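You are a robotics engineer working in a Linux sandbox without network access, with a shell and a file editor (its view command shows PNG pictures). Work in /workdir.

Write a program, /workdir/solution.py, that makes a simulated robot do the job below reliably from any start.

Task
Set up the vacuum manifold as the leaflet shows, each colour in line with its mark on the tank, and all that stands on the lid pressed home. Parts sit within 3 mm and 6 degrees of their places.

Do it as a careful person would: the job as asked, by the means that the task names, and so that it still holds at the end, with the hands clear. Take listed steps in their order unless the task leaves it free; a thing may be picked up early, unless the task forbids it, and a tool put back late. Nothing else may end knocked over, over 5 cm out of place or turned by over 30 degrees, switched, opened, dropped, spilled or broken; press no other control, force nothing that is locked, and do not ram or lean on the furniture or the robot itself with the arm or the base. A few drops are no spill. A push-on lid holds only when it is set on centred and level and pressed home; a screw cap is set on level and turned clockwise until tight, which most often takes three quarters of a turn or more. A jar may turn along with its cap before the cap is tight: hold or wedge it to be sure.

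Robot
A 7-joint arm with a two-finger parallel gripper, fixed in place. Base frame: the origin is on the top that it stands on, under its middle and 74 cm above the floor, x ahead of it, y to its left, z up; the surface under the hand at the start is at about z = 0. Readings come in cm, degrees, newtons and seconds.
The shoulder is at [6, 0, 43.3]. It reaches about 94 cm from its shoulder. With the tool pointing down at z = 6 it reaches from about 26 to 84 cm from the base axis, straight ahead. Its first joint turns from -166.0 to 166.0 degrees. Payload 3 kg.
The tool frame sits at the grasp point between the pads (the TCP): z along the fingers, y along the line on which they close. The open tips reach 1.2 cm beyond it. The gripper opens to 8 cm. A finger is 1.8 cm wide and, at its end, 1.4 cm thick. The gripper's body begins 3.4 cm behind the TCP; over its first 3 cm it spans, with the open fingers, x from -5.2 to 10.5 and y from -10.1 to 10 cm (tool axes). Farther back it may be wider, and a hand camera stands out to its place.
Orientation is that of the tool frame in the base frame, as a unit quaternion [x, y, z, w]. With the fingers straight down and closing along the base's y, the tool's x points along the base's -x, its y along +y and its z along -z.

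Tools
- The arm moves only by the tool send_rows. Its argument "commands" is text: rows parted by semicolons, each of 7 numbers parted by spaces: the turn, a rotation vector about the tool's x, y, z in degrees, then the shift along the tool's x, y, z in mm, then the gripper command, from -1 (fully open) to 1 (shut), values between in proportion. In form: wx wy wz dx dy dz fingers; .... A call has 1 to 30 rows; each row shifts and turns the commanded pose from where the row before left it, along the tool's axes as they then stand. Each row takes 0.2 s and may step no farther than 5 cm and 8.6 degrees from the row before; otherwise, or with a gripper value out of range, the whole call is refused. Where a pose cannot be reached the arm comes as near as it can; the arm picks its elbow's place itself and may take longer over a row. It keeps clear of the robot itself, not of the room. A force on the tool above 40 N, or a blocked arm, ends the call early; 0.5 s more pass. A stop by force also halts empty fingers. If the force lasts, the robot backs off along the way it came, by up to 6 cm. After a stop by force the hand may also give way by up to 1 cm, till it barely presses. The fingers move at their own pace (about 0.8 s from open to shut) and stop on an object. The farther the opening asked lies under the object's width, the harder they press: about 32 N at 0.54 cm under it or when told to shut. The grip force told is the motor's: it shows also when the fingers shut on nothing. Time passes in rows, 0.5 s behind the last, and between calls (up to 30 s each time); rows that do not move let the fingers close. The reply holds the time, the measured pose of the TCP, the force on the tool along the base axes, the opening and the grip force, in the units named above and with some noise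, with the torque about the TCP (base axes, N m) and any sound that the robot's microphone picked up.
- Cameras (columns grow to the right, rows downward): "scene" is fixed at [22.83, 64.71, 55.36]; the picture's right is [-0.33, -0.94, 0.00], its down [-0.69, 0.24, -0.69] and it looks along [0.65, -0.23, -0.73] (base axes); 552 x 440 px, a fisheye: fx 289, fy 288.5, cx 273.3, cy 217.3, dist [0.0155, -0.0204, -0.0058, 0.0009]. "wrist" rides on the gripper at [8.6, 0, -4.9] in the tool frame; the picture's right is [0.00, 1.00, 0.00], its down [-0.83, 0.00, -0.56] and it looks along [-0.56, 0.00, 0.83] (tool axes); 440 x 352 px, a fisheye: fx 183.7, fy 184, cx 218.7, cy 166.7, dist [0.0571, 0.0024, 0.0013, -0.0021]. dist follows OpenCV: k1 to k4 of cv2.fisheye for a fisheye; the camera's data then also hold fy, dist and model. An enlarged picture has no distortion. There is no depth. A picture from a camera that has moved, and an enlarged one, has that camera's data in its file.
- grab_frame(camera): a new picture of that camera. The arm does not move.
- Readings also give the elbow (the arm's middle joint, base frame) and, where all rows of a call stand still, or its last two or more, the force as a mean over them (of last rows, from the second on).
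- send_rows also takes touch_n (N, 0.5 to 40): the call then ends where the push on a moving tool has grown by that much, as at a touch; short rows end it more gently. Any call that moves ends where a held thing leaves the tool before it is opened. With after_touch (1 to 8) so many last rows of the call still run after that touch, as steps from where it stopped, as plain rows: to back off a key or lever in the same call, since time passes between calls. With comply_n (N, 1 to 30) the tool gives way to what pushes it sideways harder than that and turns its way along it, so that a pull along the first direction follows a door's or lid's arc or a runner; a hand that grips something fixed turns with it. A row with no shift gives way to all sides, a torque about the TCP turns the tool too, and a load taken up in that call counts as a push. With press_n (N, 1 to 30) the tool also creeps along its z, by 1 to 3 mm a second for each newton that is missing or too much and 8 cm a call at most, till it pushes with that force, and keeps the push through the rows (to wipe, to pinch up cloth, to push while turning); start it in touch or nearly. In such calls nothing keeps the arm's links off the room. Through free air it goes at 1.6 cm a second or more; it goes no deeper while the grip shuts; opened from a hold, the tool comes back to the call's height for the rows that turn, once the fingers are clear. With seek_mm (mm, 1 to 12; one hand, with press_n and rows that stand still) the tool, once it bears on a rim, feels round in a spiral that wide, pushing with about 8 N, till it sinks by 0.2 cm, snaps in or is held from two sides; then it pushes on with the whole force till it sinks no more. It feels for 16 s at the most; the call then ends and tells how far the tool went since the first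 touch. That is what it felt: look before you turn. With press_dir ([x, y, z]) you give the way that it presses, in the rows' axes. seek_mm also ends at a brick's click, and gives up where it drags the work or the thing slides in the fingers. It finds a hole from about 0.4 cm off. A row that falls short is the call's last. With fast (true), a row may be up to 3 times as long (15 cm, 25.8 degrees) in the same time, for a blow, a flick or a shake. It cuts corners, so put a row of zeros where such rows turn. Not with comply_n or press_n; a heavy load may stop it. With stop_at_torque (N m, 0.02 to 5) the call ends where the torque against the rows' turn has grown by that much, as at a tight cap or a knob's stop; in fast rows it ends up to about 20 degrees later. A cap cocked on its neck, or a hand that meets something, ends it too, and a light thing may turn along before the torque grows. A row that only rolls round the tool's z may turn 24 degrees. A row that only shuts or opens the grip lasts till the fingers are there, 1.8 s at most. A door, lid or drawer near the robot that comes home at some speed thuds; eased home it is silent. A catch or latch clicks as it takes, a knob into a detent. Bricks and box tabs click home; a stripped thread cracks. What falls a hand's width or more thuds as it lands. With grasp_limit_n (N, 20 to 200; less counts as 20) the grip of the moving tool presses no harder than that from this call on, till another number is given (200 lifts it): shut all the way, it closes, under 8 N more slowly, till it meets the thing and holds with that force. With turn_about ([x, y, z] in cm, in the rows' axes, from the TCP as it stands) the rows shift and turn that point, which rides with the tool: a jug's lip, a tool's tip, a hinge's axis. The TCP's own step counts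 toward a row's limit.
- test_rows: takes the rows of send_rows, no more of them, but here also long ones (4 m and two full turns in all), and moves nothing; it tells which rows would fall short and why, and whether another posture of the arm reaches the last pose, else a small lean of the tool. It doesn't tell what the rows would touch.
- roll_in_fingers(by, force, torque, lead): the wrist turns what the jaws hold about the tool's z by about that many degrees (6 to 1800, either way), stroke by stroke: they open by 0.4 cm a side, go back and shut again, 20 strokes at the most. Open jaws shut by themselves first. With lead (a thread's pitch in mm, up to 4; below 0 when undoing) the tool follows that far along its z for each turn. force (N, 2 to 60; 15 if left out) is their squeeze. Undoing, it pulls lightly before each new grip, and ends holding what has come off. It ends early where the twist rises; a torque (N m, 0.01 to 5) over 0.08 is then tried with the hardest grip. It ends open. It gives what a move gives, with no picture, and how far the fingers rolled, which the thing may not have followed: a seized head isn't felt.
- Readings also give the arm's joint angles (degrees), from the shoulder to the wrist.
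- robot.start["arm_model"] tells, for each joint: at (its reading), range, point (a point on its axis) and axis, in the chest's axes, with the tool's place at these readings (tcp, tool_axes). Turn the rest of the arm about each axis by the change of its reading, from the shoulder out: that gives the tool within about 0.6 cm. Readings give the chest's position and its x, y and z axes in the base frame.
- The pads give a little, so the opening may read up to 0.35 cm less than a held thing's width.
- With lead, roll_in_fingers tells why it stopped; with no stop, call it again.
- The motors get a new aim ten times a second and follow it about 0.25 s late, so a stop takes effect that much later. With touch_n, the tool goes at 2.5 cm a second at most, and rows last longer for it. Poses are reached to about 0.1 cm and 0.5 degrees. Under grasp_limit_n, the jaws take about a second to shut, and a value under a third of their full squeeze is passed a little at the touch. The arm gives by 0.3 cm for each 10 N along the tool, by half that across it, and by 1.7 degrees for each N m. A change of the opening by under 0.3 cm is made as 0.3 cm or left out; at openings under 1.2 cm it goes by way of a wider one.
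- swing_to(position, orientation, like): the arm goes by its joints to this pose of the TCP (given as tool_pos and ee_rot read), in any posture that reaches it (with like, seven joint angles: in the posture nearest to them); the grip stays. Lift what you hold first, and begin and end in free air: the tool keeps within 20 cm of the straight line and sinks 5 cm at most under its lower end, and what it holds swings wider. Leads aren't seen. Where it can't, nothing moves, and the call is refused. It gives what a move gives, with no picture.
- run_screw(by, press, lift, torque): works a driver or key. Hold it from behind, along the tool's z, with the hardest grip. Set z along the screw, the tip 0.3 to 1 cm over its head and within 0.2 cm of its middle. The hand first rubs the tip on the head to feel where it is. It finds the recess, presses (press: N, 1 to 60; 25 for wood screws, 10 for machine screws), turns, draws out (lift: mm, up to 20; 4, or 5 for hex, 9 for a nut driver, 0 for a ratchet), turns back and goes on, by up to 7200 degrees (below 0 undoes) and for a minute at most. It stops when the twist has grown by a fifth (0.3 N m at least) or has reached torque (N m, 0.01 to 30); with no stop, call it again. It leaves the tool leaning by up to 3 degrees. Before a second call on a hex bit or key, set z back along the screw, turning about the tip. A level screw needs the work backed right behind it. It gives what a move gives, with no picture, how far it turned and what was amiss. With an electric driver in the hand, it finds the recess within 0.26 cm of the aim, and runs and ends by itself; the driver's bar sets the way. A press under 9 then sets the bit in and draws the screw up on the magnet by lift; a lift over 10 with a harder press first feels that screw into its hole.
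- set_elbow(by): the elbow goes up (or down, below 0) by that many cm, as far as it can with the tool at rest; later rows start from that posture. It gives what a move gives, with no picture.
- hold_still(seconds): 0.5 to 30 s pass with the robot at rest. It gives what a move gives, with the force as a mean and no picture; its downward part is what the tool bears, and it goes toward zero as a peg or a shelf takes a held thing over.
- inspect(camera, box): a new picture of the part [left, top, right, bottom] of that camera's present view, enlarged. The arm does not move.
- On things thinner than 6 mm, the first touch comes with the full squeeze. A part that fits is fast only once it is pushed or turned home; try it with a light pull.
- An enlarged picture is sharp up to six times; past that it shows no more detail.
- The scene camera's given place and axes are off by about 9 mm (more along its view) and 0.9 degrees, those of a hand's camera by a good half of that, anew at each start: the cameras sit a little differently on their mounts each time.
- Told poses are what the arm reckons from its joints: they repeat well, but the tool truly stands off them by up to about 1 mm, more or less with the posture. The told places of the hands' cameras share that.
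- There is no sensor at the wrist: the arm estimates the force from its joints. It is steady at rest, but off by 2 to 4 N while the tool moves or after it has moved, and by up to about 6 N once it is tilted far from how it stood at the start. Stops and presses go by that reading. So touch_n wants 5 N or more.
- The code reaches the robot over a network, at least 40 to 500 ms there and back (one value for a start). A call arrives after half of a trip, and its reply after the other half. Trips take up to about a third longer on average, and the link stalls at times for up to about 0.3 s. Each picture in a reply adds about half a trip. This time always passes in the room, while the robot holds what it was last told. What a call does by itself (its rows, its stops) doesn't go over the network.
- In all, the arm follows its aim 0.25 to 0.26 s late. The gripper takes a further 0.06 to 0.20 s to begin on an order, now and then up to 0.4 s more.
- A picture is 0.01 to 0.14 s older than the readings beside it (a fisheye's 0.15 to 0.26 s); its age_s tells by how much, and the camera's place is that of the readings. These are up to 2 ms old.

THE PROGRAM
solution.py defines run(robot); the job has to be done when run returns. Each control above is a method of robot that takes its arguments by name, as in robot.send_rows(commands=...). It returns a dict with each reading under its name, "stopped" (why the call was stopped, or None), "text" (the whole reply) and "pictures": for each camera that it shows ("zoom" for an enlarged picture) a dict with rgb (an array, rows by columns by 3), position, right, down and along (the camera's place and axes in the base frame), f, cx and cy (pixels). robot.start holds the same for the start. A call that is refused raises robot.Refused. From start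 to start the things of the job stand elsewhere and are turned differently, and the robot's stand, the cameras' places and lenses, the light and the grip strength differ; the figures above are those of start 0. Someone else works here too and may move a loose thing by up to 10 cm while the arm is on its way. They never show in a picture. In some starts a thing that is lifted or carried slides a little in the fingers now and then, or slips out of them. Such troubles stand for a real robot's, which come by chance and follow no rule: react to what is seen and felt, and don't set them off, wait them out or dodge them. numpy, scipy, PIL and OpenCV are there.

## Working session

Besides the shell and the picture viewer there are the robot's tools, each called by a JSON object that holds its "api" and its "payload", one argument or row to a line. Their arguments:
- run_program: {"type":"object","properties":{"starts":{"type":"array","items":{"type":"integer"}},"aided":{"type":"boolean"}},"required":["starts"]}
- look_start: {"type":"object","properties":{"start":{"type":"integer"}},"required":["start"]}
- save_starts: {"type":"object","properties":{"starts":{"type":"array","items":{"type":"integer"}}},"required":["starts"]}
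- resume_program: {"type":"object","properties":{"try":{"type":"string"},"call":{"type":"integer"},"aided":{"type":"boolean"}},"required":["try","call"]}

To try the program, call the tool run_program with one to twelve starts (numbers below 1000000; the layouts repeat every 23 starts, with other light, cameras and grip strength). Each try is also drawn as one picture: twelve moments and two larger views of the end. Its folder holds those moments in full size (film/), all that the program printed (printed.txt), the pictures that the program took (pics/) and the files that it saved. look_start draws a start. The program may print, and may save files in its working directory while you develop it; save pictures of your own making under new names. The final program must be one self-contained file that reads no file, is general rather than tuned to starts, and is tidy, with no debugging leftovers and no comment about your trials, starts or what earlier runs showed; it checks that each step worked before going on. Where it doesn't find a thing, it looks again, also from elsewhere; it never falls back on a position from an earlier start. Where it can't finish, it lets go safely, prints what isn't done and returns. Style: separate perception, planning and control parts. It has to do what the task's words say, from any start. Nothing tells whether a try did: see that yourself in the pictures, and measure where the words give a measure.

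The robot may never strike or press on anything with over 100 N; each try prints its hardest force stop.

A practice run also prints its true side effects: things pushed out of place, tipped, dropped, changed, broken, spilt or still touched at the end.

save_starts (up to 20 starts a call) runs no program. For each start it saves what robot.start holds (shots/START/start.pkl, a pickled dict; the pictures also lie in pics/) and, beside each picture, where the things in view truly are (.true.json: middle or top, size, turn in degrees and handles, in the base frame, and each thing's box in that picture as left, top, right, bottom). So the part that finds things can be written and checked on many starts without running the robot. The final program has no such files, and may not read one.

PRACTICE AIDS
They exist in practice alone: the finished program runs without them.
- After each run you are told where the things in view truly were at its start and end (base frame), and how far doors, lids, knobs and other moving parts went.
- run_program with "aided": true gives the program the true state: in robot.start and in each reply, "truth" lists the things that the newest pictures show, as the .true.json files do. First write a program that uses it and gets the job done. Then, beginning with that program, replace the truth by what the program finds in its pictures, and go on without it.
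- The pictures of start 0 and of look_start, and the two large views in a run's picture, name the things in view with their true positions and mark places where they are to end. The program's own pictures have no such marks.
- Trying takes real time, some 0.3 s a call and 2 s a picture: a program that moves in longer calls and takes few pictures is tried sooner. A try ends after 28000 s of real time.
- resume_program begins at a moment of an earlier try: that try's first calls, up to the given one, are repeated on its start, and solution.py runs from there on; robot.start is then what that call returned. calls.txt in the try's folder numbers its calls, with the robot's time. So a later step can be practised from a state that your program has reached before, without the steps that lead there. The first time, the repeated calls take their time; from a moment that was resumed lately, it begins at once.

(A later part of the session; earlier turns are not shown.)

```bash
cd /workdir; wc -l src/*.py; cat dev/build.sh; ls dev; cat src/a_base.py
```

```text
  169 src/a_base.py
  359 src/b_models.py
  297 src/c_percept.py
  295 src/d_plan.py
  150 src/e_control.py
  586 src/f_job.py
 1856 total
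#!/bin/bash
cd /workdir; cat src/a_base.py src/b_models.py src/c_percept.py src/d_plan.py src/e_control.py src/f_job.py > solution.py
if [ "$1" != final ]; then cat dev/hooks.py >> solution.py; [ -n "$1" ] && cat "$1" >> solution.py; fi
python3 -m pyflakes solution.py 2>/dev/null; python3 -c "import ast;ast.parse(open('solution.py').read())"; wc -l solution.py
an1.py
an2.py
an3.py
an4.py
an4b.py
build.sh
core0.py
e1.py
e10.py
e11.py
e12.py
e13.py
e2.py
e3.py
e4.py
e5.py
e6.py
e7.py
e8.py
e9.py
ed.py
explib.py
hooks.py
l_drop.py
l_lay.py
l_leaf.py
lay.py
meas.py
meas2.py
meas3.py
meas4.py
meas5.py
mont.py
show.sh
t_bias.py
t_cart.py
t_col.py
t_diff.py
t_fall.py
t_fall2.py
t_fall3.py
t_fall4.py
t_fall5.py
t_fall6.py
t_geo.py
t_hand.py
t_hand2.py
t_held.py
t_ik.py
t_lie.py
t_moved.py
t_plan.py
t_prof.py
t_prop.py
t_ptr.py
t_search.py
t_seat.py
t_seat2.py
t_see.py
t_side.py
t_slide.py
t_tank.py
t_turn.py
v2.py
v3.py
v4.py
v5.py
v_drop.py
view.py
x_drop.py
x_short.py
x_slip.py
x_stats.py
x_turn.py
"""Sets up the vacuum manifold as its leaflet shows.

The carrier goes into the tank, the vials into the carrier and the lid onto the tank; then
the gauge, the stoppers, the taps and the cartridges are pressed home on the lid.

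Lengths are in cm. A pose is a 4 x 4 matrix. The frame of the tank, the carrier and the lid
has x towards the blue end and y away from the side that bears the tank's colour marks.
"""
import heapq
import itertools
from collections import namedtuple

import cv2
import numpy as np
from scipy.spatial.transform import Rotation


class Trouble(Exception):
    """A step did not work; it may be tried again."""


class Dropped(Trouble):
    """The fingers no longer hold what they held."""


class Lost(Trouble):
    """A thing is not where it was last seen."""

    def __init__(self, thing):
        super().__init__(f"the {thing.name} is not where it was")
        self.thing = thing


class Stuck(Exception):
    """The job cannot be carried on."""


# ======================================================================================
# Geometry
# ======================================================================================

SHOULDER = np.array([6.0, 0.0])


def shift(x=0.0, y=0.0, z=0.0, yaw=0.0):
    """An upright pose; yaw is in degrees."""
    c, s = np.cos(np.radians(yaw)), np.sin(np.radians(yaw))
    return np.array([[c, -s, 0, x], [s, c, 0, y], [0, 0, 1, z], [0, 0, 0, 1.0]])


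def nudge(step):
    """The pose made of a shift and a rotation vector in degrees."""
    pose = shift(*step[:3])
    pose[:3, :3] = cv2.Rodrigues(np.radians(np.asarray(step[3:6], float)))[0]
    return pose


def step_between(start, end):
    """The shift and the rotation vector that lead from one pose to another, in its axes."""
    between = invert(start) @ end
    turn = Rotation.from_matrix(between[:3, :3]).as_rotvec(degrees=True)
    return np.r_[between[:3, 3], turn]


def invert(pose):
    return np.linalg.inv(pose)


def apply(pose, points):
    return np.asarray(points, float) @ pose[:3, :3].T + pose[:3, 3]


def raised(pose, by):
    return shift(z=by) @ pose


def at_height(pose, z):
    return raised(pose, z - pose[2, 3])


def wrapped(angle, middle=0.0):
    return (angle - middle + 180) % 360 - 180 + middle


def yaw_of(pose):
    return np.degrees(np.arctan2(pose[1, 0], pose[0, 0]))


def tilt_of(pose):
    return np.degrees(np.arccos(np.clip(pose[2, 2], -1, 1)))


def hand_pose(point, heading, lean=0.0):
    """The tool at a point, its camera facing the heading, its fingers leaning that way."""
    return shift(*point, heading) @ nudge([0, 0, 0, 0, 180 - lean, 0])


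def heading_of(hand):
    return np.degrees(np.arctan2(-hand[0, 1], hand[1, 1]))


def to_polar(hand):
    """Radius and azimuth about the shoulder, height, the wrist's twist and the lean."""
    x, y = hand[:2, 3] - SHOULDER
    azimuth, heading = np.degrees(np.arctan2(y, x)), heading_of(hand)
    fingers = (shift(yaw=-heading) @ hand)[:3, 2]
    return np.array([np.hypot(x, y), azimuth, hand[2, 3], wrapped(azimuth - heading, -45),
                     np.degrees(np.arctan2(fingers[0], -fingers[2]))])


def from_polar(radius, azimuth, z, twist=0.0, lean=0.0):
    x, y = SHOULDER + radius * shift(yaw=azimuth)[:2, 0]
    return hand_pose([x, y, z], azimuth - twist, lean)


class Block:
    """A box or a post that the hand must keep off. Unless it is clear it blocks the view."""

    def __init__(self, pose, half, rounding=0.0, clear=False):
        self.pose, self.half = pose, np.asarray(half, float)
        self.rounding, self.clear = rounding, clear

    @classmethod
    def box(cls, x, y, half_x, half_y, bottom, top, rounding=0.0):
        return cls(shift(x, y, (bottom + top) / 2), [half_x, half_y, (top - bottom) / 2], rounding)

    @classmethod
    def post(cls, x, y, radius, bottom, top):
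        return cls.box(x, y, radius, radius, bottom, top, radius)

    def placed(self, pose):
        return Block(pose @ self.pose, self.half, self.rounding, self.clear)

    def corners(self):
        return apply(self.pose, np.array(list(itertools.product((-1, 1), repeat=3))) * self.half)

    def skin(self, spacing):
        """Points on the block's faces."""
        lines = [np.linspace(-h, h, int(np.ceil(2 * h / spacing)) + 1) for h in self.half]
        grid = np.stack(np.meshgrid(*lines), -1).reshape(-1, 3)
        grid = grid[np.isclose(np.abs(grid), self.half).any(1)]
        if self.rounding:
            reach = np.linalg.norm(grid[:, :2], axis=1, keepdims=True)
            grid[:, :2] *= self.rounding / np.maximum(reach, self.rounding)
        return apply(self.pose, grid)

    def distance(self, points):
        """How far each point lies outside the block."""
        local = self.pose[:3, :3].T @ (points - self.pose[:3, 3]).T
        x, y, z = np.maximum(np.abs(local) - self.half[:, None]
                             + [[self.rounding], [self.rounding], [0]], 0)
        return np.sqrt(np.maximum(np.sqrt(x * x + y * y) - self.rounding, 0) ** 2 + z * z)

    def hides(self, points, eye):
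        """Which points the block hides from an eye; those on its own faces stay visible."""
        local, half = invert(self.pose), self.half - 0.1
        points = apply(local, points)
        ray = apply(local, eye) - points + 1e-9
        first, second = (-half - points) / ray, (half - points) / ray
        enter, leave = np.minimum(first, second).max(1), np.maximum(first, second).min(1)
        if self.rounding:
            square = (ray[:, :2] ** 2).sum(1)
            middle = -(points[:, :2] * ray[:, :2]).sum(1) / square
            chord = middle ** 2 + (half[0] ** 2 - (points[:, :2] ** 2).sum(1)) / square
            chord = np.sqrt(np.maximum(chord, 0))
            enter, leave = np.maximum(enter, middle - chord), np.minimum(leave, middle + chord)
        return np.maximum(enter, 0) < np.minimum(leave, 1)
```

```bash
cd /workdir; cat src/b_models.py src/d_plan.py
```

```text
# ======================================================================================
# Models: the measures of the kit and of the robot, and the edges that a camera sees
# ======================================================================================

TONES = {name: np.array(weights, float) for name, weights in dict(
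    red=(1, -1, 0), yellow=(.5, .5, -1), green=(-1, 1, 0), blue=(-1, 0, 1),
    white=(0, 0, 1), light=(.4, .4, .2), dark=(-.4, -.4, -.2), any=(0, 0, 0)).items()}
HUES = dict(red=2, yellow=48, green=130, blue=215)
STATIONS = dict(red=-6.8, yellow=-3.6, green=3.6, blue=6.8)
END_PORTS = (-10.0, 10.0)
TRAY_COLUMNS, TRAY_ROW, TRAY_TOP = (-7.5, -2.5, 2.5, 7.5), 2.75, 1.8
TANK_FLOOR, TANK_RIM, MARK_HEIGHT = 1.2, 8.6, 1.65
CARRIER_FLOOR, CARRIER_TOP, CARRIER_WIDTH = 0.4, 3.2, 5.9
LID_SPIGOT, LID_TOP, PORT_TOP, SOCKET_TOP = 0.6, 1.8, 2.7, 3.8

# height: from foot to top; entry: how deep the foot goes into its seat; grip: the height
# of the TCP over the foot; lean_rise: what it grows by for each degree that the hand leans;
# width: between the pads; push: the force, in N, under which it slides in; slack: how far
# short of home it may then stand; snaps: it is a push fit; keyed: its turn matters.
Kind = namedtuple("Kind", "name height entry grip lean_rise width push slack snaps keyed")
CARRIER = Kind("carrier", 6.4, TANK_RIM - TANK_FLOOR, 6.2, 0.005, 1.3, 7, 0.45, False, True)
VIAL = Kind("vial", 5.8, CARRIER_TOP - CARRIER_FLOOR, 5.8, 0.02, 1.6, 7, 0.45, False, False)
LID = Kind("lid", SOCKET_TOP, LID_SPIGOT, 3.3, 0.01, 2.44, 7, 0.18, False, True)
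GAUGE = Kind("gauge", 3.7, 1.1, 3.2, 0.0, 3.95, 7, 0.4, True, True)
STOPPER = Kind("stopper", 2.5, 0.8, 2.3, 0.01, 1.26, 7, 0.3, True, False)
TAP = Kind("tap", 3.8, 0.8, 3.65, 0.01, 1.26, 7, 0.3, True, True)
CARTRIDGE = Kind("cartridge", 6.6, 0.8, 5.5, 0.0, 1.56, 14, 0.35, True, False)
COLOURED_BANDS = {VIAL: (4.0, 5.4), TAP: (2.4, 3.7), CARTRIDGE: (3.2, 6.2)}
# The sections of a part from its foot up: top, radius and tone (None: the part's colour).
PROFILES = {VIAL: [(3.6, 0.8, "any"), (5.62, 0.81, None)],
            STOPPER: [(0.8, 0.2, "white"), (2.5, 0.63, "dark")],
            TAP: [(0.8, 0.2, "white"), (3.8, 0.63, None)],
            CARTRIDGE: [(0.8, 0.2, "white"), (2.62, 0.78, "white"), (6.65, 0.78, None)]}

SHOULDER_HEIGHT, ARM_LENGTHS, ELBOW_OFFSET = 43.3, (31.6, 38.4), 8.25
WRIST_OFFSET, HAND_LENGTH, FINGER_TIP, CAMERA_OFFSET = 8.8, 20.7, 1.2, 8.6
JOINT_RANGES = np.array([[-160, 160], [-96, 96], [-160, 160], [36, 172.5], [-120, 120],
                         [-30, 175], [-204, 114]])
STAND_PLATE = Block.box(-2.6, 4.3, 17.4, 17.4, 6.7, 10.0)
STAND = [STAND_PLATE, Block.post(0, 0, 11.0, 0, 6.7), Block.post(*SHOULDER, 8.5, 10.0, 50.0)]
HAND_BODY = [Block.box(0, 0, 2.1, 10.3, -11.5, -3.4), Block.box(-4.2, 0, 1.1, 2.0, -8.8, -4.4),
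             Block(nudge([9.45, 0, -6.6, 0, -34, 0]), [1.7, 2.0, 1.3])]
WRIST = Block.post(0, 0, 5.2, -26.0, -11.5)
BEHIND_TANK = Block.box(-3, 26, 21, 10, 0, 27)  # where the leaflet stands, in the tank's frame


def finger_blocks(opening):
    """The pads and the slanting shanks of the two fingers, in the tool frame."""
    blocks = []
    for side in (-1, 1):
        blocks.append(Block.box(0, side * (opening / 2 + 0.73), 0.9, 0.73, -0.7, 1.2))
        blocks.append(Block(nudge([0, side * (opening / 2 + 1.8), -1.7, side * 33, 0, 0]),
                            [1.05, 0.35, 1.25]))
    return blocks


Samples = namedtuple("Samples", "points tangents outward tones")


class Outline:
    """Points on a thing's edges. Each has a tone that is stronger inside than outside."""

    def __init__(self):
        self.rows = np.zeros((0, 5, 3))
        self.tubes = []

    def _add(self, points, tangents, outward, tone, facing):
        columns = np.broadcast_arrays(points, tangents, outward, tone, facing)
        self.rows = np.concatenate([self.rows, np.stack(columns, 1)])
        return self

    @staticmethod
    def _circle(x, y, z, radius, count):
        angles = np.arange(count) * 2 * np.pi / count
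        radial = np.c_[np.cos(angles), np.sin(angles), np.zeros(count)]
        return [x, y, z] + radius * radial, np.cross([0, 0, 1], radial), radial

    def disc(self, x, y, z, radius, tone, count=24, far_only=False):
        """The border of a level disc."""
        points, tangents, radial = self._circle(x, y, z, radius, count)
        return self._add(points, tangents, radial, tone, [0, 0, 0.2] - radial * far_only)

    def hem(self, z, radius, tone, way, count=40):
        """The lower (way -1) or upper (way 1) border of a band round the z axis."""
        points, tangents, radial = self._circle(0, 0, z, radius, count)
        return self._add(points, tangents, [0, 0, way], tone, radial)

    def line(self, start, end, outward, tone, count, facing=(0, 0, 0)):
        start, end = np.array(start, float), np.array(end, float)
        points = np.linspace(start, end, count + 2)[1:-1]
        return self._add(points, (end - start) / np.linalg.norm(end - start), outward, tone, facing)

    def rectangle(self, half_x, half_y, z, tone, facing=0, counts=(22, 12)):
        """The border of a level plate; facing 1 keeps its near sides, -1 its far sides."""
        for side in (-1, 1):
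            across, along = np.array([0, side, 0]), np.array([side, 0, 0])
            self.line([-half_x, side * half_y, z], [half_x, side * half_y, z], across, tone,
                      counts[0], facing * across)
            self.line([side * half_x, -half_y, z], [side * half_x, half_y, z], along, tone,
                      counts[1], facing * along)
        return self

    def tube(self, bottom, top, radius, tone, count=8):
        """The two flanks of a cylinder round the z axis."""
        self.tubes.append((np.eye(4), np.linspace(bottom, top, count + 2)[1:-1], radius, tone))
        return self

    def join(self, other, pose):
        rows = other.rows.copy()
        rows[:, 0] = apply(pose, rows[:, 0])
        rows[:, [1, 2, 4]] = rows[:, [1, 2, 4]] @ pose[:3, :3].T
        self.rows = np.concatenate([self.rows, rows])
        self.tubes += [(pose @ tube[0],) + tube[1:] for tube in other.tubes]
        return self

    def rims(self):
        """The outline without the flanks of its cylinders."""
        outline = Outline()
        outline.rows = self.rows
        return outline

    def seen_from(self, eye):
        """The samples that face an eye, given in the thing's frame."""
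        sight = eye - self.rows[:, 0]
        sight /= np.linalg.norm(sight, axis=1, keepdims=True)
        grazing = np.where(np.abs(self.rows[:, 2, 2]) > 0.5, 0.2, 0.0)
        rows = [self.rows[(self.rows[:, 4] * sight).sum(1) >= grazing, :4]]
        for pose, heights, radius, tone in self.tubes:
            x, y, _ = apply(invert(pose), eye)
            if np.hypot(x, y) < 3 * radius:
                continue
            for side in (-1, 1):
                angle = np.arctan2(y, x) + side * np.arccos(radius / np.hypot(x, y))
                outward = pose[:3, :3] @ [np.cos(angle), np.sin(angle), 0]
                points = pose[:3, 3] + radius * outward + np.outer(heights, pose[:3, 2])
                rows.append(np.stack(np.broadcast_arrays(points, pose[:3, 2], outward, tone), 1))
        return Samples(*np.concatenate(rows).transpose(1, 0, 2))


class Thing:
    """Something on the bench. It stands by itself, or at a seat on its holder."""

    def __init__(self, name, outline, blocks, level, kind=None, colour=None):
        self.name, self.outline, self.own_blocks, self.level = name, outline, blocks, level
        self.kind, self.colour = kind, colour
        self.holder, self.seat, self.toppled = None, None, False
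        self.small = kind not in (None, CARRIER, LID)

    @property
    def pose(self):
        if self.holder is None or self.seat is None:
            return self.seat
        return self.holder.pose @ self.seat

    def put(self, pose, holder=None):
        self.holder = holder
        self.seat = pose if holder is None or pose is None else invert(holder.pose) @ pose

    def seen_at(self, pose):
        """Notes a new place; whatever bears the thing has moved along with it."""
        if self.holder is None:
            self.seat = pose
        else:
            self.holder.seen_at(pose @ invert(self.seat))

    def root(self):
        """What stands on the bench and bears the thing."""
        return self if self.holder is None else self.holder.root()

    def landmark(self):
        """The large thing that shows best where this one stands: itself or what bears it."""
        return self.holder and self.holder.landmark() if self.small else self

    def depth(self):
        """How far the thing has to rise to come free of what holds it."""
        return 0.0 if self.holder is None else self.holder.level - self.seat[2, 3]

    def blocks(self, pose=None):
        pose = self.pose if pose is None else pose
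        return [] if pose is None else [block.placed(pose) for block in self.own_blocks]

    def corners(self, pose=None):
        return np.concatenate([block.corners() for block in self.blocks(pose)])


def make_tank():
    outline = Outline().rectangle(11.7, 4.0, TANK_RIM, TONES["dark"])
    outline.rectangle(11.0, 3.3, TANK_RIM, TONES["light"])
    blocks = [Block.box(0, 0, 12.5, 5.0, 0, 0.8), Block.box(13.1, 0, 1.5, 0.8, 5.0, 7.0)]
    for side in (-1, 1):
        blocks.append(Block.box(0, side * 3.65, 11.7, 0.35, TANK_RIM - 0.6, TANK_RIM))
        blocks.append(Block.box(side * 11.35, 0, 0.35, 4.0, TANK_RIM - 0.6, TANK_RIM))
        for wall in (Block.box(0, side * 3.65, 11.7, 0.35, 0.8, TANK_RIM - 0.6),
                     Block.box(side * 11.35, 0, 0.35, 4.0, 0.8, TANK_RIM - 0.6)):
            blocks.append(Block(wall.pose, wall.half, clear=True))
    return Thing("tank", outline, blocks, TANK_RIM)


def colour_rings(z, outer, inner):
    outline = Outline()
    for colour, x in STATIONS.items():
        outline.disc(x, 0, z, outer, TONES[colour]).disc(x, 0, z, inner, -TONES[colour], 18)
    return outline


def make_carrier():
    outline = colour_rings(CARRIER_TOP, 1.5, 0.95)
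    outline.rectangle(10.8, 2.9, CARRIER_TOP, TONES["white"], -1, (14, 6))
    blocks = [Block.box(0, 0, 10.8, 3.1, 0, CARRIER_TOP),
              Block.box(0, 0, 1.1, 0.65, CARRIER_TOP, CARRIER.height)]
    return Thing("carrier", outline, blocks, CARRIER_TOP, CARRIER)


def make_lid():
    outline = colour_rings(LID_TOP, 1.42, 0.87)
    outline.rectangle(11.7, 3.98, LID_TOP, TONES["white"], -1, (14, 6))
    blocks = [Block.box(0, 0, 11.7, 4.0, 0, LID_TOP), Block.post(0, 0, 1.22, LID_TOP, SOCKET_TOP)]
    for x in (*STATIONS.values(), *END_PORTS):
        outline.disc(x, 0, PORT_TOP - 0.08, 0.21, TONES["dark"], 8)
        blocks.append(Block.post(x, 0, 0.55, LID_TOP, PORT_TOP - 0.03))
    return Thing("lid", outline, blocks, LID_TOP, LID)


def make_part(kind, colour=None):
    """A small part, in a frame at its foot."""
    outline, tone = Outline(), TONES.get(colour)
    if kind is VIAL:
        outline.tube(3.6, 5.6, 0.81, tone).hem(3.6, 0.81, tone, -1).hem(5.62, 0.81, tone, 1)
        outline.disc(0, 0, 5.8, 0.8, TONES["any"], 24, True)
        blocks = [Block.post(0, 0, 0.8, 0, 5.8)]
    elif kind is TAP:
        outline.tube(0.8, 1.5, 0.63, tone, 4).tube(2.4, 3.8, 0.63, tone, 6)
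        outline.hem(0.8, 0.63, tone, -1).disc(0, 0, 3.8, 0.63, tone, 24, True)
        outline.disc(0, 0, 3.72, 0.21, -tone, 10)
        blocks = [Block.post(0, 0, 0.63, 0.8, 3.8), Block.box(0, -0.35, 0.35, 1.2, 1.5, 2.2),
                  Block.box(0, -1.35, 0.8, 0.15, 1.55, 2.15)]
    elif kind is CARTRIDGE:
        outline.tube(2.8, 6.0, 0.78, tone, 12).hem(2.65, 0.78, tone, -1)
        outline.disc(0, 0, 6.65, 0.635, -tone).disc(0, 0, 6.65, 1.0, tone, 24, True)
        blocks = [Block.post(0, 0, 0.78, 0.8, 6.4), Block.post(0, 0, 1.0, 6.4, 6.65)]
    elif kind is STOPPER:
        outline.tube(1.0, 2.4, 0.63, TONES["dark"]).hem(0.95, 0.63, TONES["dark"], -1)
        outline.disc(0, 0, 2.55, 0.63, TONES["dark"], 24, True)
        blocks = [Block.post(0, 0, 0.63, 0.8, 2.5)]
    else:
        outline.disc(0, 0, 3.8, 1.84, TONES["white"], 32).hem(2.05, 1.97, TONES["any"], -1)
        outline.disc(0, 0, 3.8, 1.9, TONES["any"], 32, True)
        blocks = [Block.post(0, 0, 2.0, 2.0, 3.75), Block.post(0, 0, 0.6, 1.1, 2.0)]
    name = kind.name if colour is None else f"{colour} {kind.name}"
    return Thing(name, outline, blocks, kind.height, kind, colour)


# A way in which a part may come to rest on a level top. Its outline and the part's pose are
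# given in an upright frame on that top; level is the height at which most edges lie.
Posture = namedtuple("Posture", "outline level part_pose")


def postures(part):
    """How a part may be found after a fall: on its foot, or lying along x."""
    kind, side, bottom = part.kind, Outline(), 0.0
    standing = Posture(part.outline, part.outline.rows[:, 0, 2].mean(), np.eye(4))
    for top, radius, tone in PROFILES.get(kind, []):
        tone, count = TONES[tone or part.colour], int(30 * radius)
        side.tube(bottom, top, radius, tone, int(4 * (top - bottom)))
        side.hem(bottom, radius, tone, -1, count).hem(top, radius, tone, 1, count)
        bottom = top
    on_side = nudge([-kind.height / 2, 0, kind.width / 2, 0, 90, 0])
    lying = Posture(Outline().join(side, on_side), kind.width / 2, on_side)
    return [standing] * (kind in (VIAL, GAUGE)) + [lying] * (kind in PROFILES)


def lever_outline():
    """A tap's lever from above: the handle and the barrel that bears it."""
    tone, z = TONES["any"], 1.95
    outline = Outline().line([-0.8, -1.37, z], [0.8, -1.37, z], [0, -1, 0], tone, 12)
    for side in (-1, 1):
        outline.line([side * 0.4, -1.1, z], [side * 0.8, -1.1, z], [0, 1, 0], tone, 4)
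        outline.line([side * 0.8, -1.37, z], [side * 0.8, -1.1, z], [side, 0, 0], tone, 2)
        outline.line([side * 0.36, -1.1, 1.85], [side * 0.36, -0.7, 1.85], [side, 0, 0], tone, 3)
    return outline


def needle_outline():
    """The red needle on the gauge's dial."""
    needle = Outline()
    for side in (-1, 1):
        y = side * 0.05
        needle.line([0.1, y, 3.8], [1.3, y, 3.8], [0, side, 0], TONES["red"], 12)
    return Outline().join(needle, shift(yaw=-45))


POINTERS = {TAP: lever_outline(), GAUGE: needle_outline()}


def close_outline(thing):
    """A thing's outline with the faint edges that show only when it is in the hand."""
    outline, tone = Outline().join(thing.outline, np.eye(4)), TONES["any"]
    if thing.kind is TAP:
        outline.hem(3.8, 0.63, tone, 1, 32)
    elif thing.kind is CARTRIDGE:
        outline.hem(6.5, 0.98, tone, -1, 32).hem(6.65, 0.98, tone, 1, 32)
        outline.disc(0, 0, 6.65, 0.98, tone, 32, True)
    return outline


def make_tray():
    outline = Outline().rectangle(10.0, 5.0, TRAY_TOP, TONES["dark"], -1, (26, 16))
    return Thing("tray", outline, [Block.box(0, 0, 10.0, 5.0, 0, TRAY_TOP)], TRAY_TOP)
< truncated lines 309-349 >
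...                 for block in thing.blocks()]

    def outline(self, thing):
        """The edges of the thing and of all that sits on it without play, in its frame."""
        outline = Outline().join(thing.outline, np.eye(4))
        for other in self.things:
            if other.holder is thing and thing not in (self.tank, self.carrier):
                outline.join(self.outline(other), other.seat)
        return outline


# ======================================================================================
# Planning
# ======================================================================================

HIGHWAY, SWING_HEIGHT = 27.0, 36.0
EASY_RADII = (40.0, 64.0)
CARRIER_REACH = 80.5
OPENING_TO_TAKE, OPENING_TO_LEAVE = 1.2, 0.55
# Where a small part feels for its seat: along the pads, where they don't centre it.
PROBES = (0.0, 0.17, -0.17, 0.34, -0.34)


def joints_for(hand):
    """The joint angles for a pose with the elbow straight above the reach, or None."""
    twists = np.radians(np.arange(JOINT_RANGES[6, 0], JOINT_RANGES[6, 1], 1.0))
    fingers = hand[:3, 2]
    offsets = np.outer(np.sin(twists), hand[:3, 1]) - np.outer(np.cos(twists), hand[:3, 0])
    x, y, z = (hand[:3, 3] - HAND_LENGTH * fingers - WRIST_OFFSET * offsets
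               - [*SHOULDER, SHOULDER_HEIGHT]).T
    upper, lower = np.hypot(ARM_LENGTHS, ELBOW_OFFSET)
    kinks = np.arctan2(ELBOW_OFFSET, ARM_LENGTHS)
    bend = np.arccos(np.clip((x * x + y * y + z * z - upper ** 2 - lower ** 2)
                             / (2 * upper * lower), -1, 1))
    azimuth, elbow = np.arctan2(y, x), bend + kinks.sum()
    shoulder = (np.arctan2(np.hypot(x, y), z) - kinks[0]
                - np.arctan2(lower * np.sin(bend), upper + lower * np.cos(bend)))
    pitch = shoulder + elbow
    forearm = np.c_[np.sin(pitch) * np.cos(azimuth), np.sin(pitch) * np.sin(azimuth), np.cos(pitch)]
    across, hinge = np.c_[-np.sin(azimuth), np.cos(azimuth), 0 * x], np.cross(offsets, fingers)
    roll = np.arctan2((np.cross(across, hinge) * forearm).sum(1), (across * hinge).sum(1))
    wrist = np.arctan2((forearm * offsets).sum(1), forearm @ fingers)
    joints = np.degrees(np.c_[azimuth, shoulder, 0 * x, elbow, roll, wrist, twists])
    square = np.diff(np.sign((forearm * hinge).sum(1)), append=np.nan)
    joints = joints[(np.abs(square) > 0)
                    & ((joints > JOINT_RANGES[:, 0]) & (joints < JOINT_RANGES[:, 1])).all(1)]
    return joints[np.abs(joints[:, 4]).argmin()] if len(joints) else None


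def reachable(hand):
    return joints_for(hand) is not None


def hand_skin(opening, load=()):
    """Points on the surface of the hand and of its load's blocks, in the tool frame."""
    return np.concatenate([block.skin(1.0) for block in HAND_BODY]
                          + [block.skin(0.4) for block in finger_blocks(opening)]
                          + [block.skin(0.7) for block in load])


def clearance(points, obstacles):
    """The least distance of the points from the obstacles and the table, up to 2 cm."""
    points = np.asfortranarray(points)
    low, high = points.min(0), points.max(0)
    least = min(2.0, low[2])
    for block in obstacles:
        centre = block.pose[:3, 3]
        if np.linalg.norm(centre - np.clip(centre, low, high)) < np.linalg.norm(block.half) + least:
            least = min(least, block.distance(points).min())
    return least


def route(start, goal):
    """Poses from a high pose to where the arm has room to turn, and from there to the goal."""
    stops = [to_polar(pose) for pose in (start, start, goal, goal)]
    if np.abs(stops[0] - stops[3])[[1, 3, 4]].max() < 15:
        stops[1:3] = [stops[0]] * 2
    else:
        for stop in stops[1:3]:
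            stop[0] = np.clip(stop[0], *EASY_RADII)
    legs = []
    for first, second in itertools.pairwise(stops):
        count = int(np.ceil(np.linalg.norm((second - first) / [4, 3.5, 4, 8, 8]) - 0.01))
        legs.append([from_polar(*stop) for stop in np.linspace(first, second, count + 1)[1:]])
    return legs[0], (legs[1] + legs[2])[:-1] + [goal]


def way_round_mast(hand, elbow):
    """If the arm lies behind the stand's mast: poses that fold it up and bring it round."""
    start = to_polar(hand)
    if start[1] < 100 or elbow[0] > -10:
        return []
    stops = [start, (55, 172, 50, 90, 0), (12, 175, 90, 45, 75), (12, 70, 90, 0, 75),
             (46, 70, 50, 0, 0)]
    return [from_polar(*stop) for first, second in itertools.pairwise(stops)
            for stop in np.linspace(first, second, 16)[1:]]


def straightened(poses):
    """The poses without those that lie on the straight way between their neighbours."""
    kept = poses[:1]
    for pose, after in itertools.pairwise(poses[1:]):
        part, whole = step_between(kept[-1], pose), step_between(kept[-1], after)
        share = np.clip(part @ whole / (whole @ whole + 1e-12), 0, 1)
        if np.linalg.norm(part - share * whole) > 0.01:
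            kept.append(pose)
    return kept + poses[-1:]


def overhang(points):
    """How far the points reach in under the plate of the robot's stand."""
    x, y, z = apply(invert(STAND_PLATE.pose), points).T
    depth = np.minimum(STAND_PLATE.half[0] - np.abs(x), STAND_PLATE.half[1] - np.abs(y)) + 0.7
    return depth[z < 0].max(initial=0.0)


def way_up(hand, skin, obstacles, first_rise):
    """Poses up to the highway, sidestepping what hangs over the hand or what it holds."""
    start = raised(hand, first_rise)
    if not reachable(start):
        return None
    frontier = [(0, 0, (0, 0, 0, 0), [start], clearance(apply(start, skin), obstacles))]
    seen = set()
    moves = [(0, 0, 1, 0), (1, 0, 0, 0), (0, 1, 0, 0), (0, -1, 0, 0), (0, 0, 0, 1),
             (0, 0, 0, -1), (-1, 0, 0, 0)]
    radius, azimuth, z, twist, lean = to_polar(start)
    rest = invert(from_polar(radius, azimuth, z, twist, lean)) @ start
    while frontier and len(seen) < 400:
        _, sidesteps, cell, poses, room = heapq.heappop(frontier)
        if cell in seen:
            continue
        seen.add(cell)
        if any(cell):
            outward, sideways, up, turn = cell
            pose = from_polar(radius + 1.5 * outward, azimuth + 86 * sideways / radius,
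                              min(z + 2 * up, HIGHWAY), twist + 8 * turn, lean) @ rest
            needed, room = min(0.7, room - 0.05), clearance(apply(pose, skin), obstacles)
            if room < max(needed, 0.1) or not reachable(pose):
                continue
            poses = poses + [pose]
        if poses[-1][2, 3] > HIGHWAY - 0.01:
            return poses
        to_go = 2 * overhang(apply(poses[-1], skin)) + 1e-6 * len(seen)
        for move in moves:
            after, cost = tuple(np.add(cell, move)), sidesteps + 1 - move[2]
            heapq.heappush(frontier, (cost + to_go - 1.5 * after[2], cost, after, poses, room))
    return None


def awkwardness(hand, heading, skin, obstacles):
    """The cost of a hand pose: askew, twisted or cramped. It is infinite where it can't be."""
    joints = joints_for(hand)
    room = 0 if joints is None else clearance(apply(hand, skin), obstacles)
    if room < 0.1:
        return np.inf
    folded = max(0.0, joints[3] - 162) + max(0.0, -10 - joints[5])
    return (0.05 * abs(wrapped(2 * heading)) + 0.02 * abs(joints[6]) + 0.05 * abs(joints[4])
            + folded + 60 * max(0.0, 0.7 - room))


def is_slanted(hand):
    """Whether the fingers are nearer to level than to pointing down."""
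    return bool(tilt_of(hand) < 135)


def view_from(hand):
    """The pose on the highway from which the camera sees where the hand is to go."""
    return at_height(hand @ shift(z=-8 * is_slanted(hand)), HIGHWAY)


def grips(thing):
    """The leans at which a thing can be held, each with its headings and the TCP's place."""
    kind = thing.kind
    if not thing.toppled:
        headings = range(0, 360, 180 if kind is CARRIER else 15)
        return [(lean, headings, [0, 0, kind.grip + abs(lean) * kind.lean_rise])
                for lean in range(-40, 29, 4)]
    options = []
    for lean, back in itertools.product(range(-100, 101, 5), (0.4, kind.height / 3)):
        sin, cos = np.abs(shift(yaw=lean)[1, :2])
        over_axis = FINGER_TIP * sin + 0.9 * cos + 0.2 - kind.width / 2
        if abs(lean) > 45 and kind.height - back > 2.0 + (kind is TAP):
            options.append((lean, [180 * (lean < 0)], [-over_axis, 0, kind.height - back]))
    return options


# hand: the tool's pose in the thing's frame; way_in: from the highway down to the grasp;
# way_out: from the grasp up to the highway.
Grasp = namedtuple("Grasp", "hand way_in way_out")


class Planner:
    """Chooses grasps, and ways to and from them, that the arm reaches and that are free."""

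    def __init__(self, bench):
        self.bench = bench

    def way_out(self, hand, opening):
        """Poses from wherever the hand is up to the highway, with what it holds."""
        load = [block for thing in self.bench.held() for block in thing.blocks(thing.seat)]
        return (way_up(hand, hand_skin(opening, load), self.bench.blocks(), 1.0)
                or [at_height(hand, HIGHWAY)])

    def placing(self, thing, in_thing, target, keyed):
        """What it costs to bring a thing held so to the target, and the target's best turn."""
        skin = hand_skin(thing.kind.width + OPENING_TO_LEAVE, [WRIST] * is_slanted(in_thing))
        obstacles = [*self.bench.blocks(self.bench.family(thing)),
                     BEHIND_TANK.placed(self.bench.tank.pose)]
        options = []
        for heading in ([heading_of(in_thing)] if keyed else range(0, 360, 15)):
            turned = target @ shift(yaw=heading - heading_of(in_thing))
            hand = turned @ in_thing
            if reachable(at_height(hand, HIGHWAY)) and reachable(view_from(hand)):
                options.append((awkwardness(hand, heading, skin, obstacles), turned))
        return min(options, key=lambda option: option[0], default=(np.inf, None))

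    @staticmethod
    def keyings(kind):
        """A thing that can be turned on its seat may, if need be, be set down askew."""
        return (True, False) if kind in POINTERS else (kind.keyed,)

    def place(self, thing, target):
        """The target, turned so that the hand can bring the thing that it holds to it."""
        for keyed in self.keyings(thing.kind):
            cost, turned = self.placing(thing, invert(thing.seat), target, keyed)
            if cost < np.inf:
                return turned
        raise Stuck(f"the {thing.name} cannot be brought to its place")

    def holds(self, thing, target, keyed):
        """The tool's poses in the thing's frame that suit its place and the target, best first."""
        kind, skin = thing.kind, hand_skin(thing.kind.width + OPENING_TO_TAKE)
        others = self.bench.blocks(self.bench.family(thing))
        options = []
        for lean, headings, point in grips(thing):
            to_place = None
            for heading in headings:
                in_thing = hand_pose(point, heading, lean)
                cost = abs(lean) + awkwardness(thing.pose @ in_thing, heading, skin, others)
                if cost < np.inf and (keyed or to_place is None):
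                    to_place = self.placing(thing, in_thing, target, keyed)[0]
                if cost < np.inf and to_place < np.inf:
                    options.append((cost + to_place, in_thing))
        return [in_thing for _, in_thing in sorted(options, key=lambda option: option[0])]

    def grasp(self, thing, target):
        """The most upright grasp that takes the thing from its place and to the target."""
        kind, others = thing.kind, self.bench.blocks(self.bench.family(thing))
        for keyed in self.keyings(kind):
            for in_thing in self.holds(thing, target, keyed)[:40]:
                hand = thing.pose @ in_thing
                way_in = way_up(hand, hand_skin(kind.width + OPENING_TO_TAKE),
                                others + thing.blocks(), kind.height - kind.grip + 2)
                way_out = way_in and way_up(
                    hand, hand_skin(kind.width, thing.blocks(invert(in_thing))), others,
                    thing.depth() + 0.8)
                if way_out:
                    return Grasp(in_thing, way_in[::-1] + [hand], way_out)
        raise Stuck(f"there is no free way to the {thing.name}")

    def haul(self, carrier):
        """Poses to grip a far carrier by its near end, and to leave it within easy reach."""
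        others, skin = self.bench.blocks([carrier]), hand_skin(8.0)
        body = np.concatenate([block.skin(1.0) for block in carrier.own_blocks])
        outward = shift(yaw=to_polar(carrier.pose)[1])
        moves = sorted(itertools.product(range(-2, -15, -1), range(-9, 10, 3), [0]),
                       key=np.linalg.norm)
        grips = [hand_pose([x, 0, CARRIER_TOP], heading, lean) for lean, x, heading
                 in itertools.product((0, -14, 14, -28, 28), (-9, 9, -6, 6), (0, 180))]
        for move in moves:
            moved = shift(*apply(outward, move)) @ carrier.pose
            if to_polar(moved)[0] > CARRIER_REACH or clearance(
                    apply(raised(moved, 2), body), others) < 1.0:
                continue
            for hands in ([carrier.pose @ grip, moved @ grip] for grip in grips):
                if all(awkwardness(hand, 0, skin, others) < 15
                       and reachable(at_height(hand, HIGHWAY)) for hand in hands):
                    return hands
        raise Stuck("the carrier is out of reach")

    def upright(self, thing, height, opening, turn=0.0):
        """The hand on a seated thing's axis, in its frame, with room to turn by an angle."""
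        def cost(heading):
            return sum(awkwardness(thing.pose @ hand_pose([0, 0, height], end), end + askew,
                                   skin, others) for end in (heading, heading + turn))

        skin, askew = hand_skin(opening), yaw_of(thing.seat)
        others = self.bench.blocks(self.bench.family(thing))
        heading = min(np.arange(0, 360, 15) - turn / 2 - askew, key=cost)
        if cost(heading) == np.inf:
            raise Stuck(f"the hand has no room over the {thing.name}")
        return hand_pose([0, 0, height], heading)


def overhead(point, heading, back=0.0):
    """A pose on the highway, turned to about that heading, its camera so far behind a point."""
    radius, azimuth = to_polar(shift(*point))[:2]
    to_middle = shift(yaw=azimuth)[:2, 0] * np.sign(np.mean(EASY_RADII) - radius)
    for turn, by in sorted(itertools.product(range(-180, 180, 20), (0, 3, 6, 9, 12)),
                           key=lambda option: abs(option[0]) + 8 * option[1]):
        pose = hand_pose([*point[:2] + by * to_middle, HIGHWAY], heading + turn)
        if reachable(pose @ shift(x=back - CAMERA_OFFSET)):
            return pose @ shift(x=back - CAMERA_OFFSET)
    raise Trouble("the camera cannot be brought over the place")
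```

```bash
cd /workdir; sed -n 305,359p src/b_models.py; cat src/e_control.py
```

```text
def make_tray():
    outline = Outline().rectangle(10.0, 5.0, TRAY_TOP, TONES["dark"], -1, (26, 16))
    return Thing("tray", outline, [Block.box(0, 0, 10.0, 5.0, 0, TRAY_TOP)], TRAY_TOP)


def tray_row(side, depth, columns=TRAY_COLUMNS):
    return [shift(x, side * TRAY_ROW, TRAY_TOP - depth) for x in columns]


TRAY_PLANS = {
    "vial tray": {VIAL: tray_row(1, 1.4), TAP: tray_row(-1, TAP.entry)},
    "cartridge tray": {CARTRIDGE: tray_row(1, CARTRIDGE.entry),
                       STOPPER: tray_row(-1, STOPPER.entry, TRAY_COLUMNS[:2]),
                       GAUGE: tray_row(-1, GAUGE.entry, [6.0])},
}


class Bench:
    """All that is known of the things and of their places."""

    def __init__(self):
        self.forget()

    def forget(self):
        self.tank, self.carrier, self.lid = make_tank(), make_carrier(), make_lid()
        self.things = [self.tank, self.carrier, self.lid]

    def parts(self, kind, colour=None):
        return [thing for thing in self.things if thing.kind is kind and thing.colour == colour]

    def family(self, thing):
        """The thing and all that it bears."""
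        borne = [self.family(other) for other in self.things if other.holder is thing]
        return sum(borne, [thing])

    def held(self):
        return [thing for thing in self.things
                if thing.holder is not None and not isinstance(thing.holder, Thing)]

    def blocks(self, without=()):
        """The blocks of all that stands, the robot's own stand among it."""
        without = [*without, *self.held()]
        return STAND + [block for thing in self.things if thing not in without
                        for block in thing.blocks()]

    def outline(self, thing):
        """The edges of the thing and of all that sits on it without play, in its frame."""
        outline = Outline().join(thing.outline, np.eye(4))
        for other in self.things:
            if other.holder is thing and thing not in (self.tank, self.carrier):
                outline.join(self.outline(other), other.seat)
        return outline


# ======================================================================================
# Control
# ======================================================================================

class Arm:
    """Moves the tool and the fingers, and keeps their latest readings."""

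    def __init__(self, robot):
        self.robot = robot
        self.fingers = -1.0
        self.gripped = None
        self.snaps = self.knocks = 0
        self._note(robot.start)
        self.aim = self.pose

    def _note(self, reply):
        self.pose = shift(*reply["tool_pos"])
        self.pose[:3, :3] = Rotation.from_quat(reply["ee_rot"]).as_matrix()
        self.opening, self.joints = reply["opening"], reply["joint angles"]
        self.elbow = reply["elbow"]
        self.listen(reply)

    def listen(self, reply):
        """Counts the push fits that snap home, less those that pop out again."""
        for line in reply["text"].splitlines():
            if line.startswith("heard"):
                self.snaps += line.count("snap") - line.count("pop")

    def _send(self, steps, **options):
        """Runs steps of the tool; tells why they were stopped, if they were."""
        stopped = None
        for first in range(0, len(steps), 30):
            rows = [[*step[3:], *(10 * step[:3]), self.fingers] for step in steps[first:first + 30]]
            reply = self.robot.send_rows(
                commands=";".join(" ".join(f"{x:.4f}" for x in row) for row in rows), **options)
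            self._note(reply)
            stopped = reply["stopped"]
            if stopped:
                break
        if stopped or not steps[-1].any():
            self.aim = self.pose
        self._check_grip()
        return stopped

    def _check_grip(self):
        if self.gripped and self.opening < self.gripped - 0.45:
            self.gripped = None
            raise Dropped("it slipped out of the fingers")

    def _knocked(self, why):
        """The arm has met something unforeseen; it is not sent against it time and again."""
        self.knocks += 1
        raise (Trouble if self.knocks < 3 else Stuck)(f"the arm was {why.partition(';')[0]}")

    def follow(self, poses, stride=4.5, touch=None, rest=0, ease_in=False):
        """Goes through the poses, then rests for some rows. False if it touched on the way."""
        chain = [self.aim]
        for last, pose in itertools.pairwise(straightened([self.aim, *poses])):
            whole = step_between(last, pose)
            count = int(np.ceil(max(np.linalg.norm(whole[:3]) / stride,
                                    np.linalg.norm(whole[3:]) / 8.3, 1e-3)))
            shares = np.arange(1, count + 1) / count
            if ease_in and len(chain) == 1:
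                shares = np.r_[0.15 / count, 0.45 / count, shares]
            chain += [last @ nudge(whole * share) for share in shares]
        steps, last = [step_between(*pair) for pair in itertools.pairwise(chain)], chain[-1]
        self.aim = last
        stopped = self._send(steps + [np.zeros(6)] * rest, **({"touch_n": touch} if touch else {}))
        if stopped and not touch:
            self._knocked(stopped)
        if not stopped and np.linalg.norm((last - self.pose)[:3, 3]) > 0.7:
            self.aim = self.pose
            raise Trouble("the arm fell short of its aim")
        return not stopped

    def travel(self, way, goals):
        """Goes up the way, high over the bench to the first goal, and on through the others."""
        to_room, onward = route(way[-1] if way else self.aim, goals[0])
        if way or to_room:
            self.follow(way + to_room)
        cramped = (is_slanted(self.aim) or is_slanted(goals[0])) and not all(map(reachable, onward))
        if cramped or abs(self.joints[2]) > 15 and not self.swing(self.aim):
            height = max(SWING_HEIGHT, goals[0][2, 3])
            self.follow([at_height(self.aim, height)])
            if self.swing(at_height(goals[0], height)):
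                onward = goals[:1]
        self.follow([*onward, *goals[1:]], rest=4)

    def swing(self, pose):
        """Goes to a pose by the joints, the elbow straight above the reach; False if it can't."""
        joints = joints_for(pose)
        if joints is None:
            return False
        try:
            reply = self.robot.swing_to(
                position=pose[:3, 3].tolist(), like=joints.tolist(),
                orientation=Rotation.from_matrix(pose[:3, :3]).as_quat().tolist())
        except self.robot.Refused:
            return False
        self._note(reply)
        self.aim = self.pose
        self._check_grip()
        if reply["stopped"]:
            self._knocked(reply["stopped"])
        return True

    def set_fingers(self, opening):
        """Has the fingers go to an opening during the next move."""
        self.gripped = None
        self.fingers = float(np.clip(1 - opening / 4, -1, 1))

    def open_to(self, opening):
        self.set_fingers(opening)
        self._send([np.zeros(6)])

    def grip(self, width):
        """Shuts the fingers; True if they hold something of that width."""
        self.open_to(0)
        if -0.4 < self.opening - width < 0.25:
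            self.gripped = self.opening
        return self.gripped is not None

    def press(self, force, rows):
        """Pushes straight down; the aim slants inward because the arm yields outward."""
        way = shift(yaw=to_polar(self.aim)[1])[:3, :3] @ [-0.22, 0, -1]
        self._send([np.zeros(6)] * rows, press_n=force,
                   press_dir=(way @ self.aim[:3, :3]).tolist())

    def press_home(self, snaps):
        """Presses ever harder, then eases off; True once so many snaps have been counted."""
        for force in (20, 26, 30):
            self.press(force, 6)
            if self.snaps >= snaps:
                break
        self.press(2, 5)
        return self.snaps >= snaps


class Pilot:
    """Takes the hand from place to place by way of the highway."""

    def __init__(self, arm, planner):
        self.arm, self.planner = arm, planner

    def go_to(self, *goals):
        """Goes up from wherever the hand is, over to a high pose, and on through others."""
        low = self.arm.aim[2, 3] < HIGHWAY - 1
        self.arm.travel(self.planner.way_out(self.arm.aim, self.arm.opening) if low else [], goals)
```

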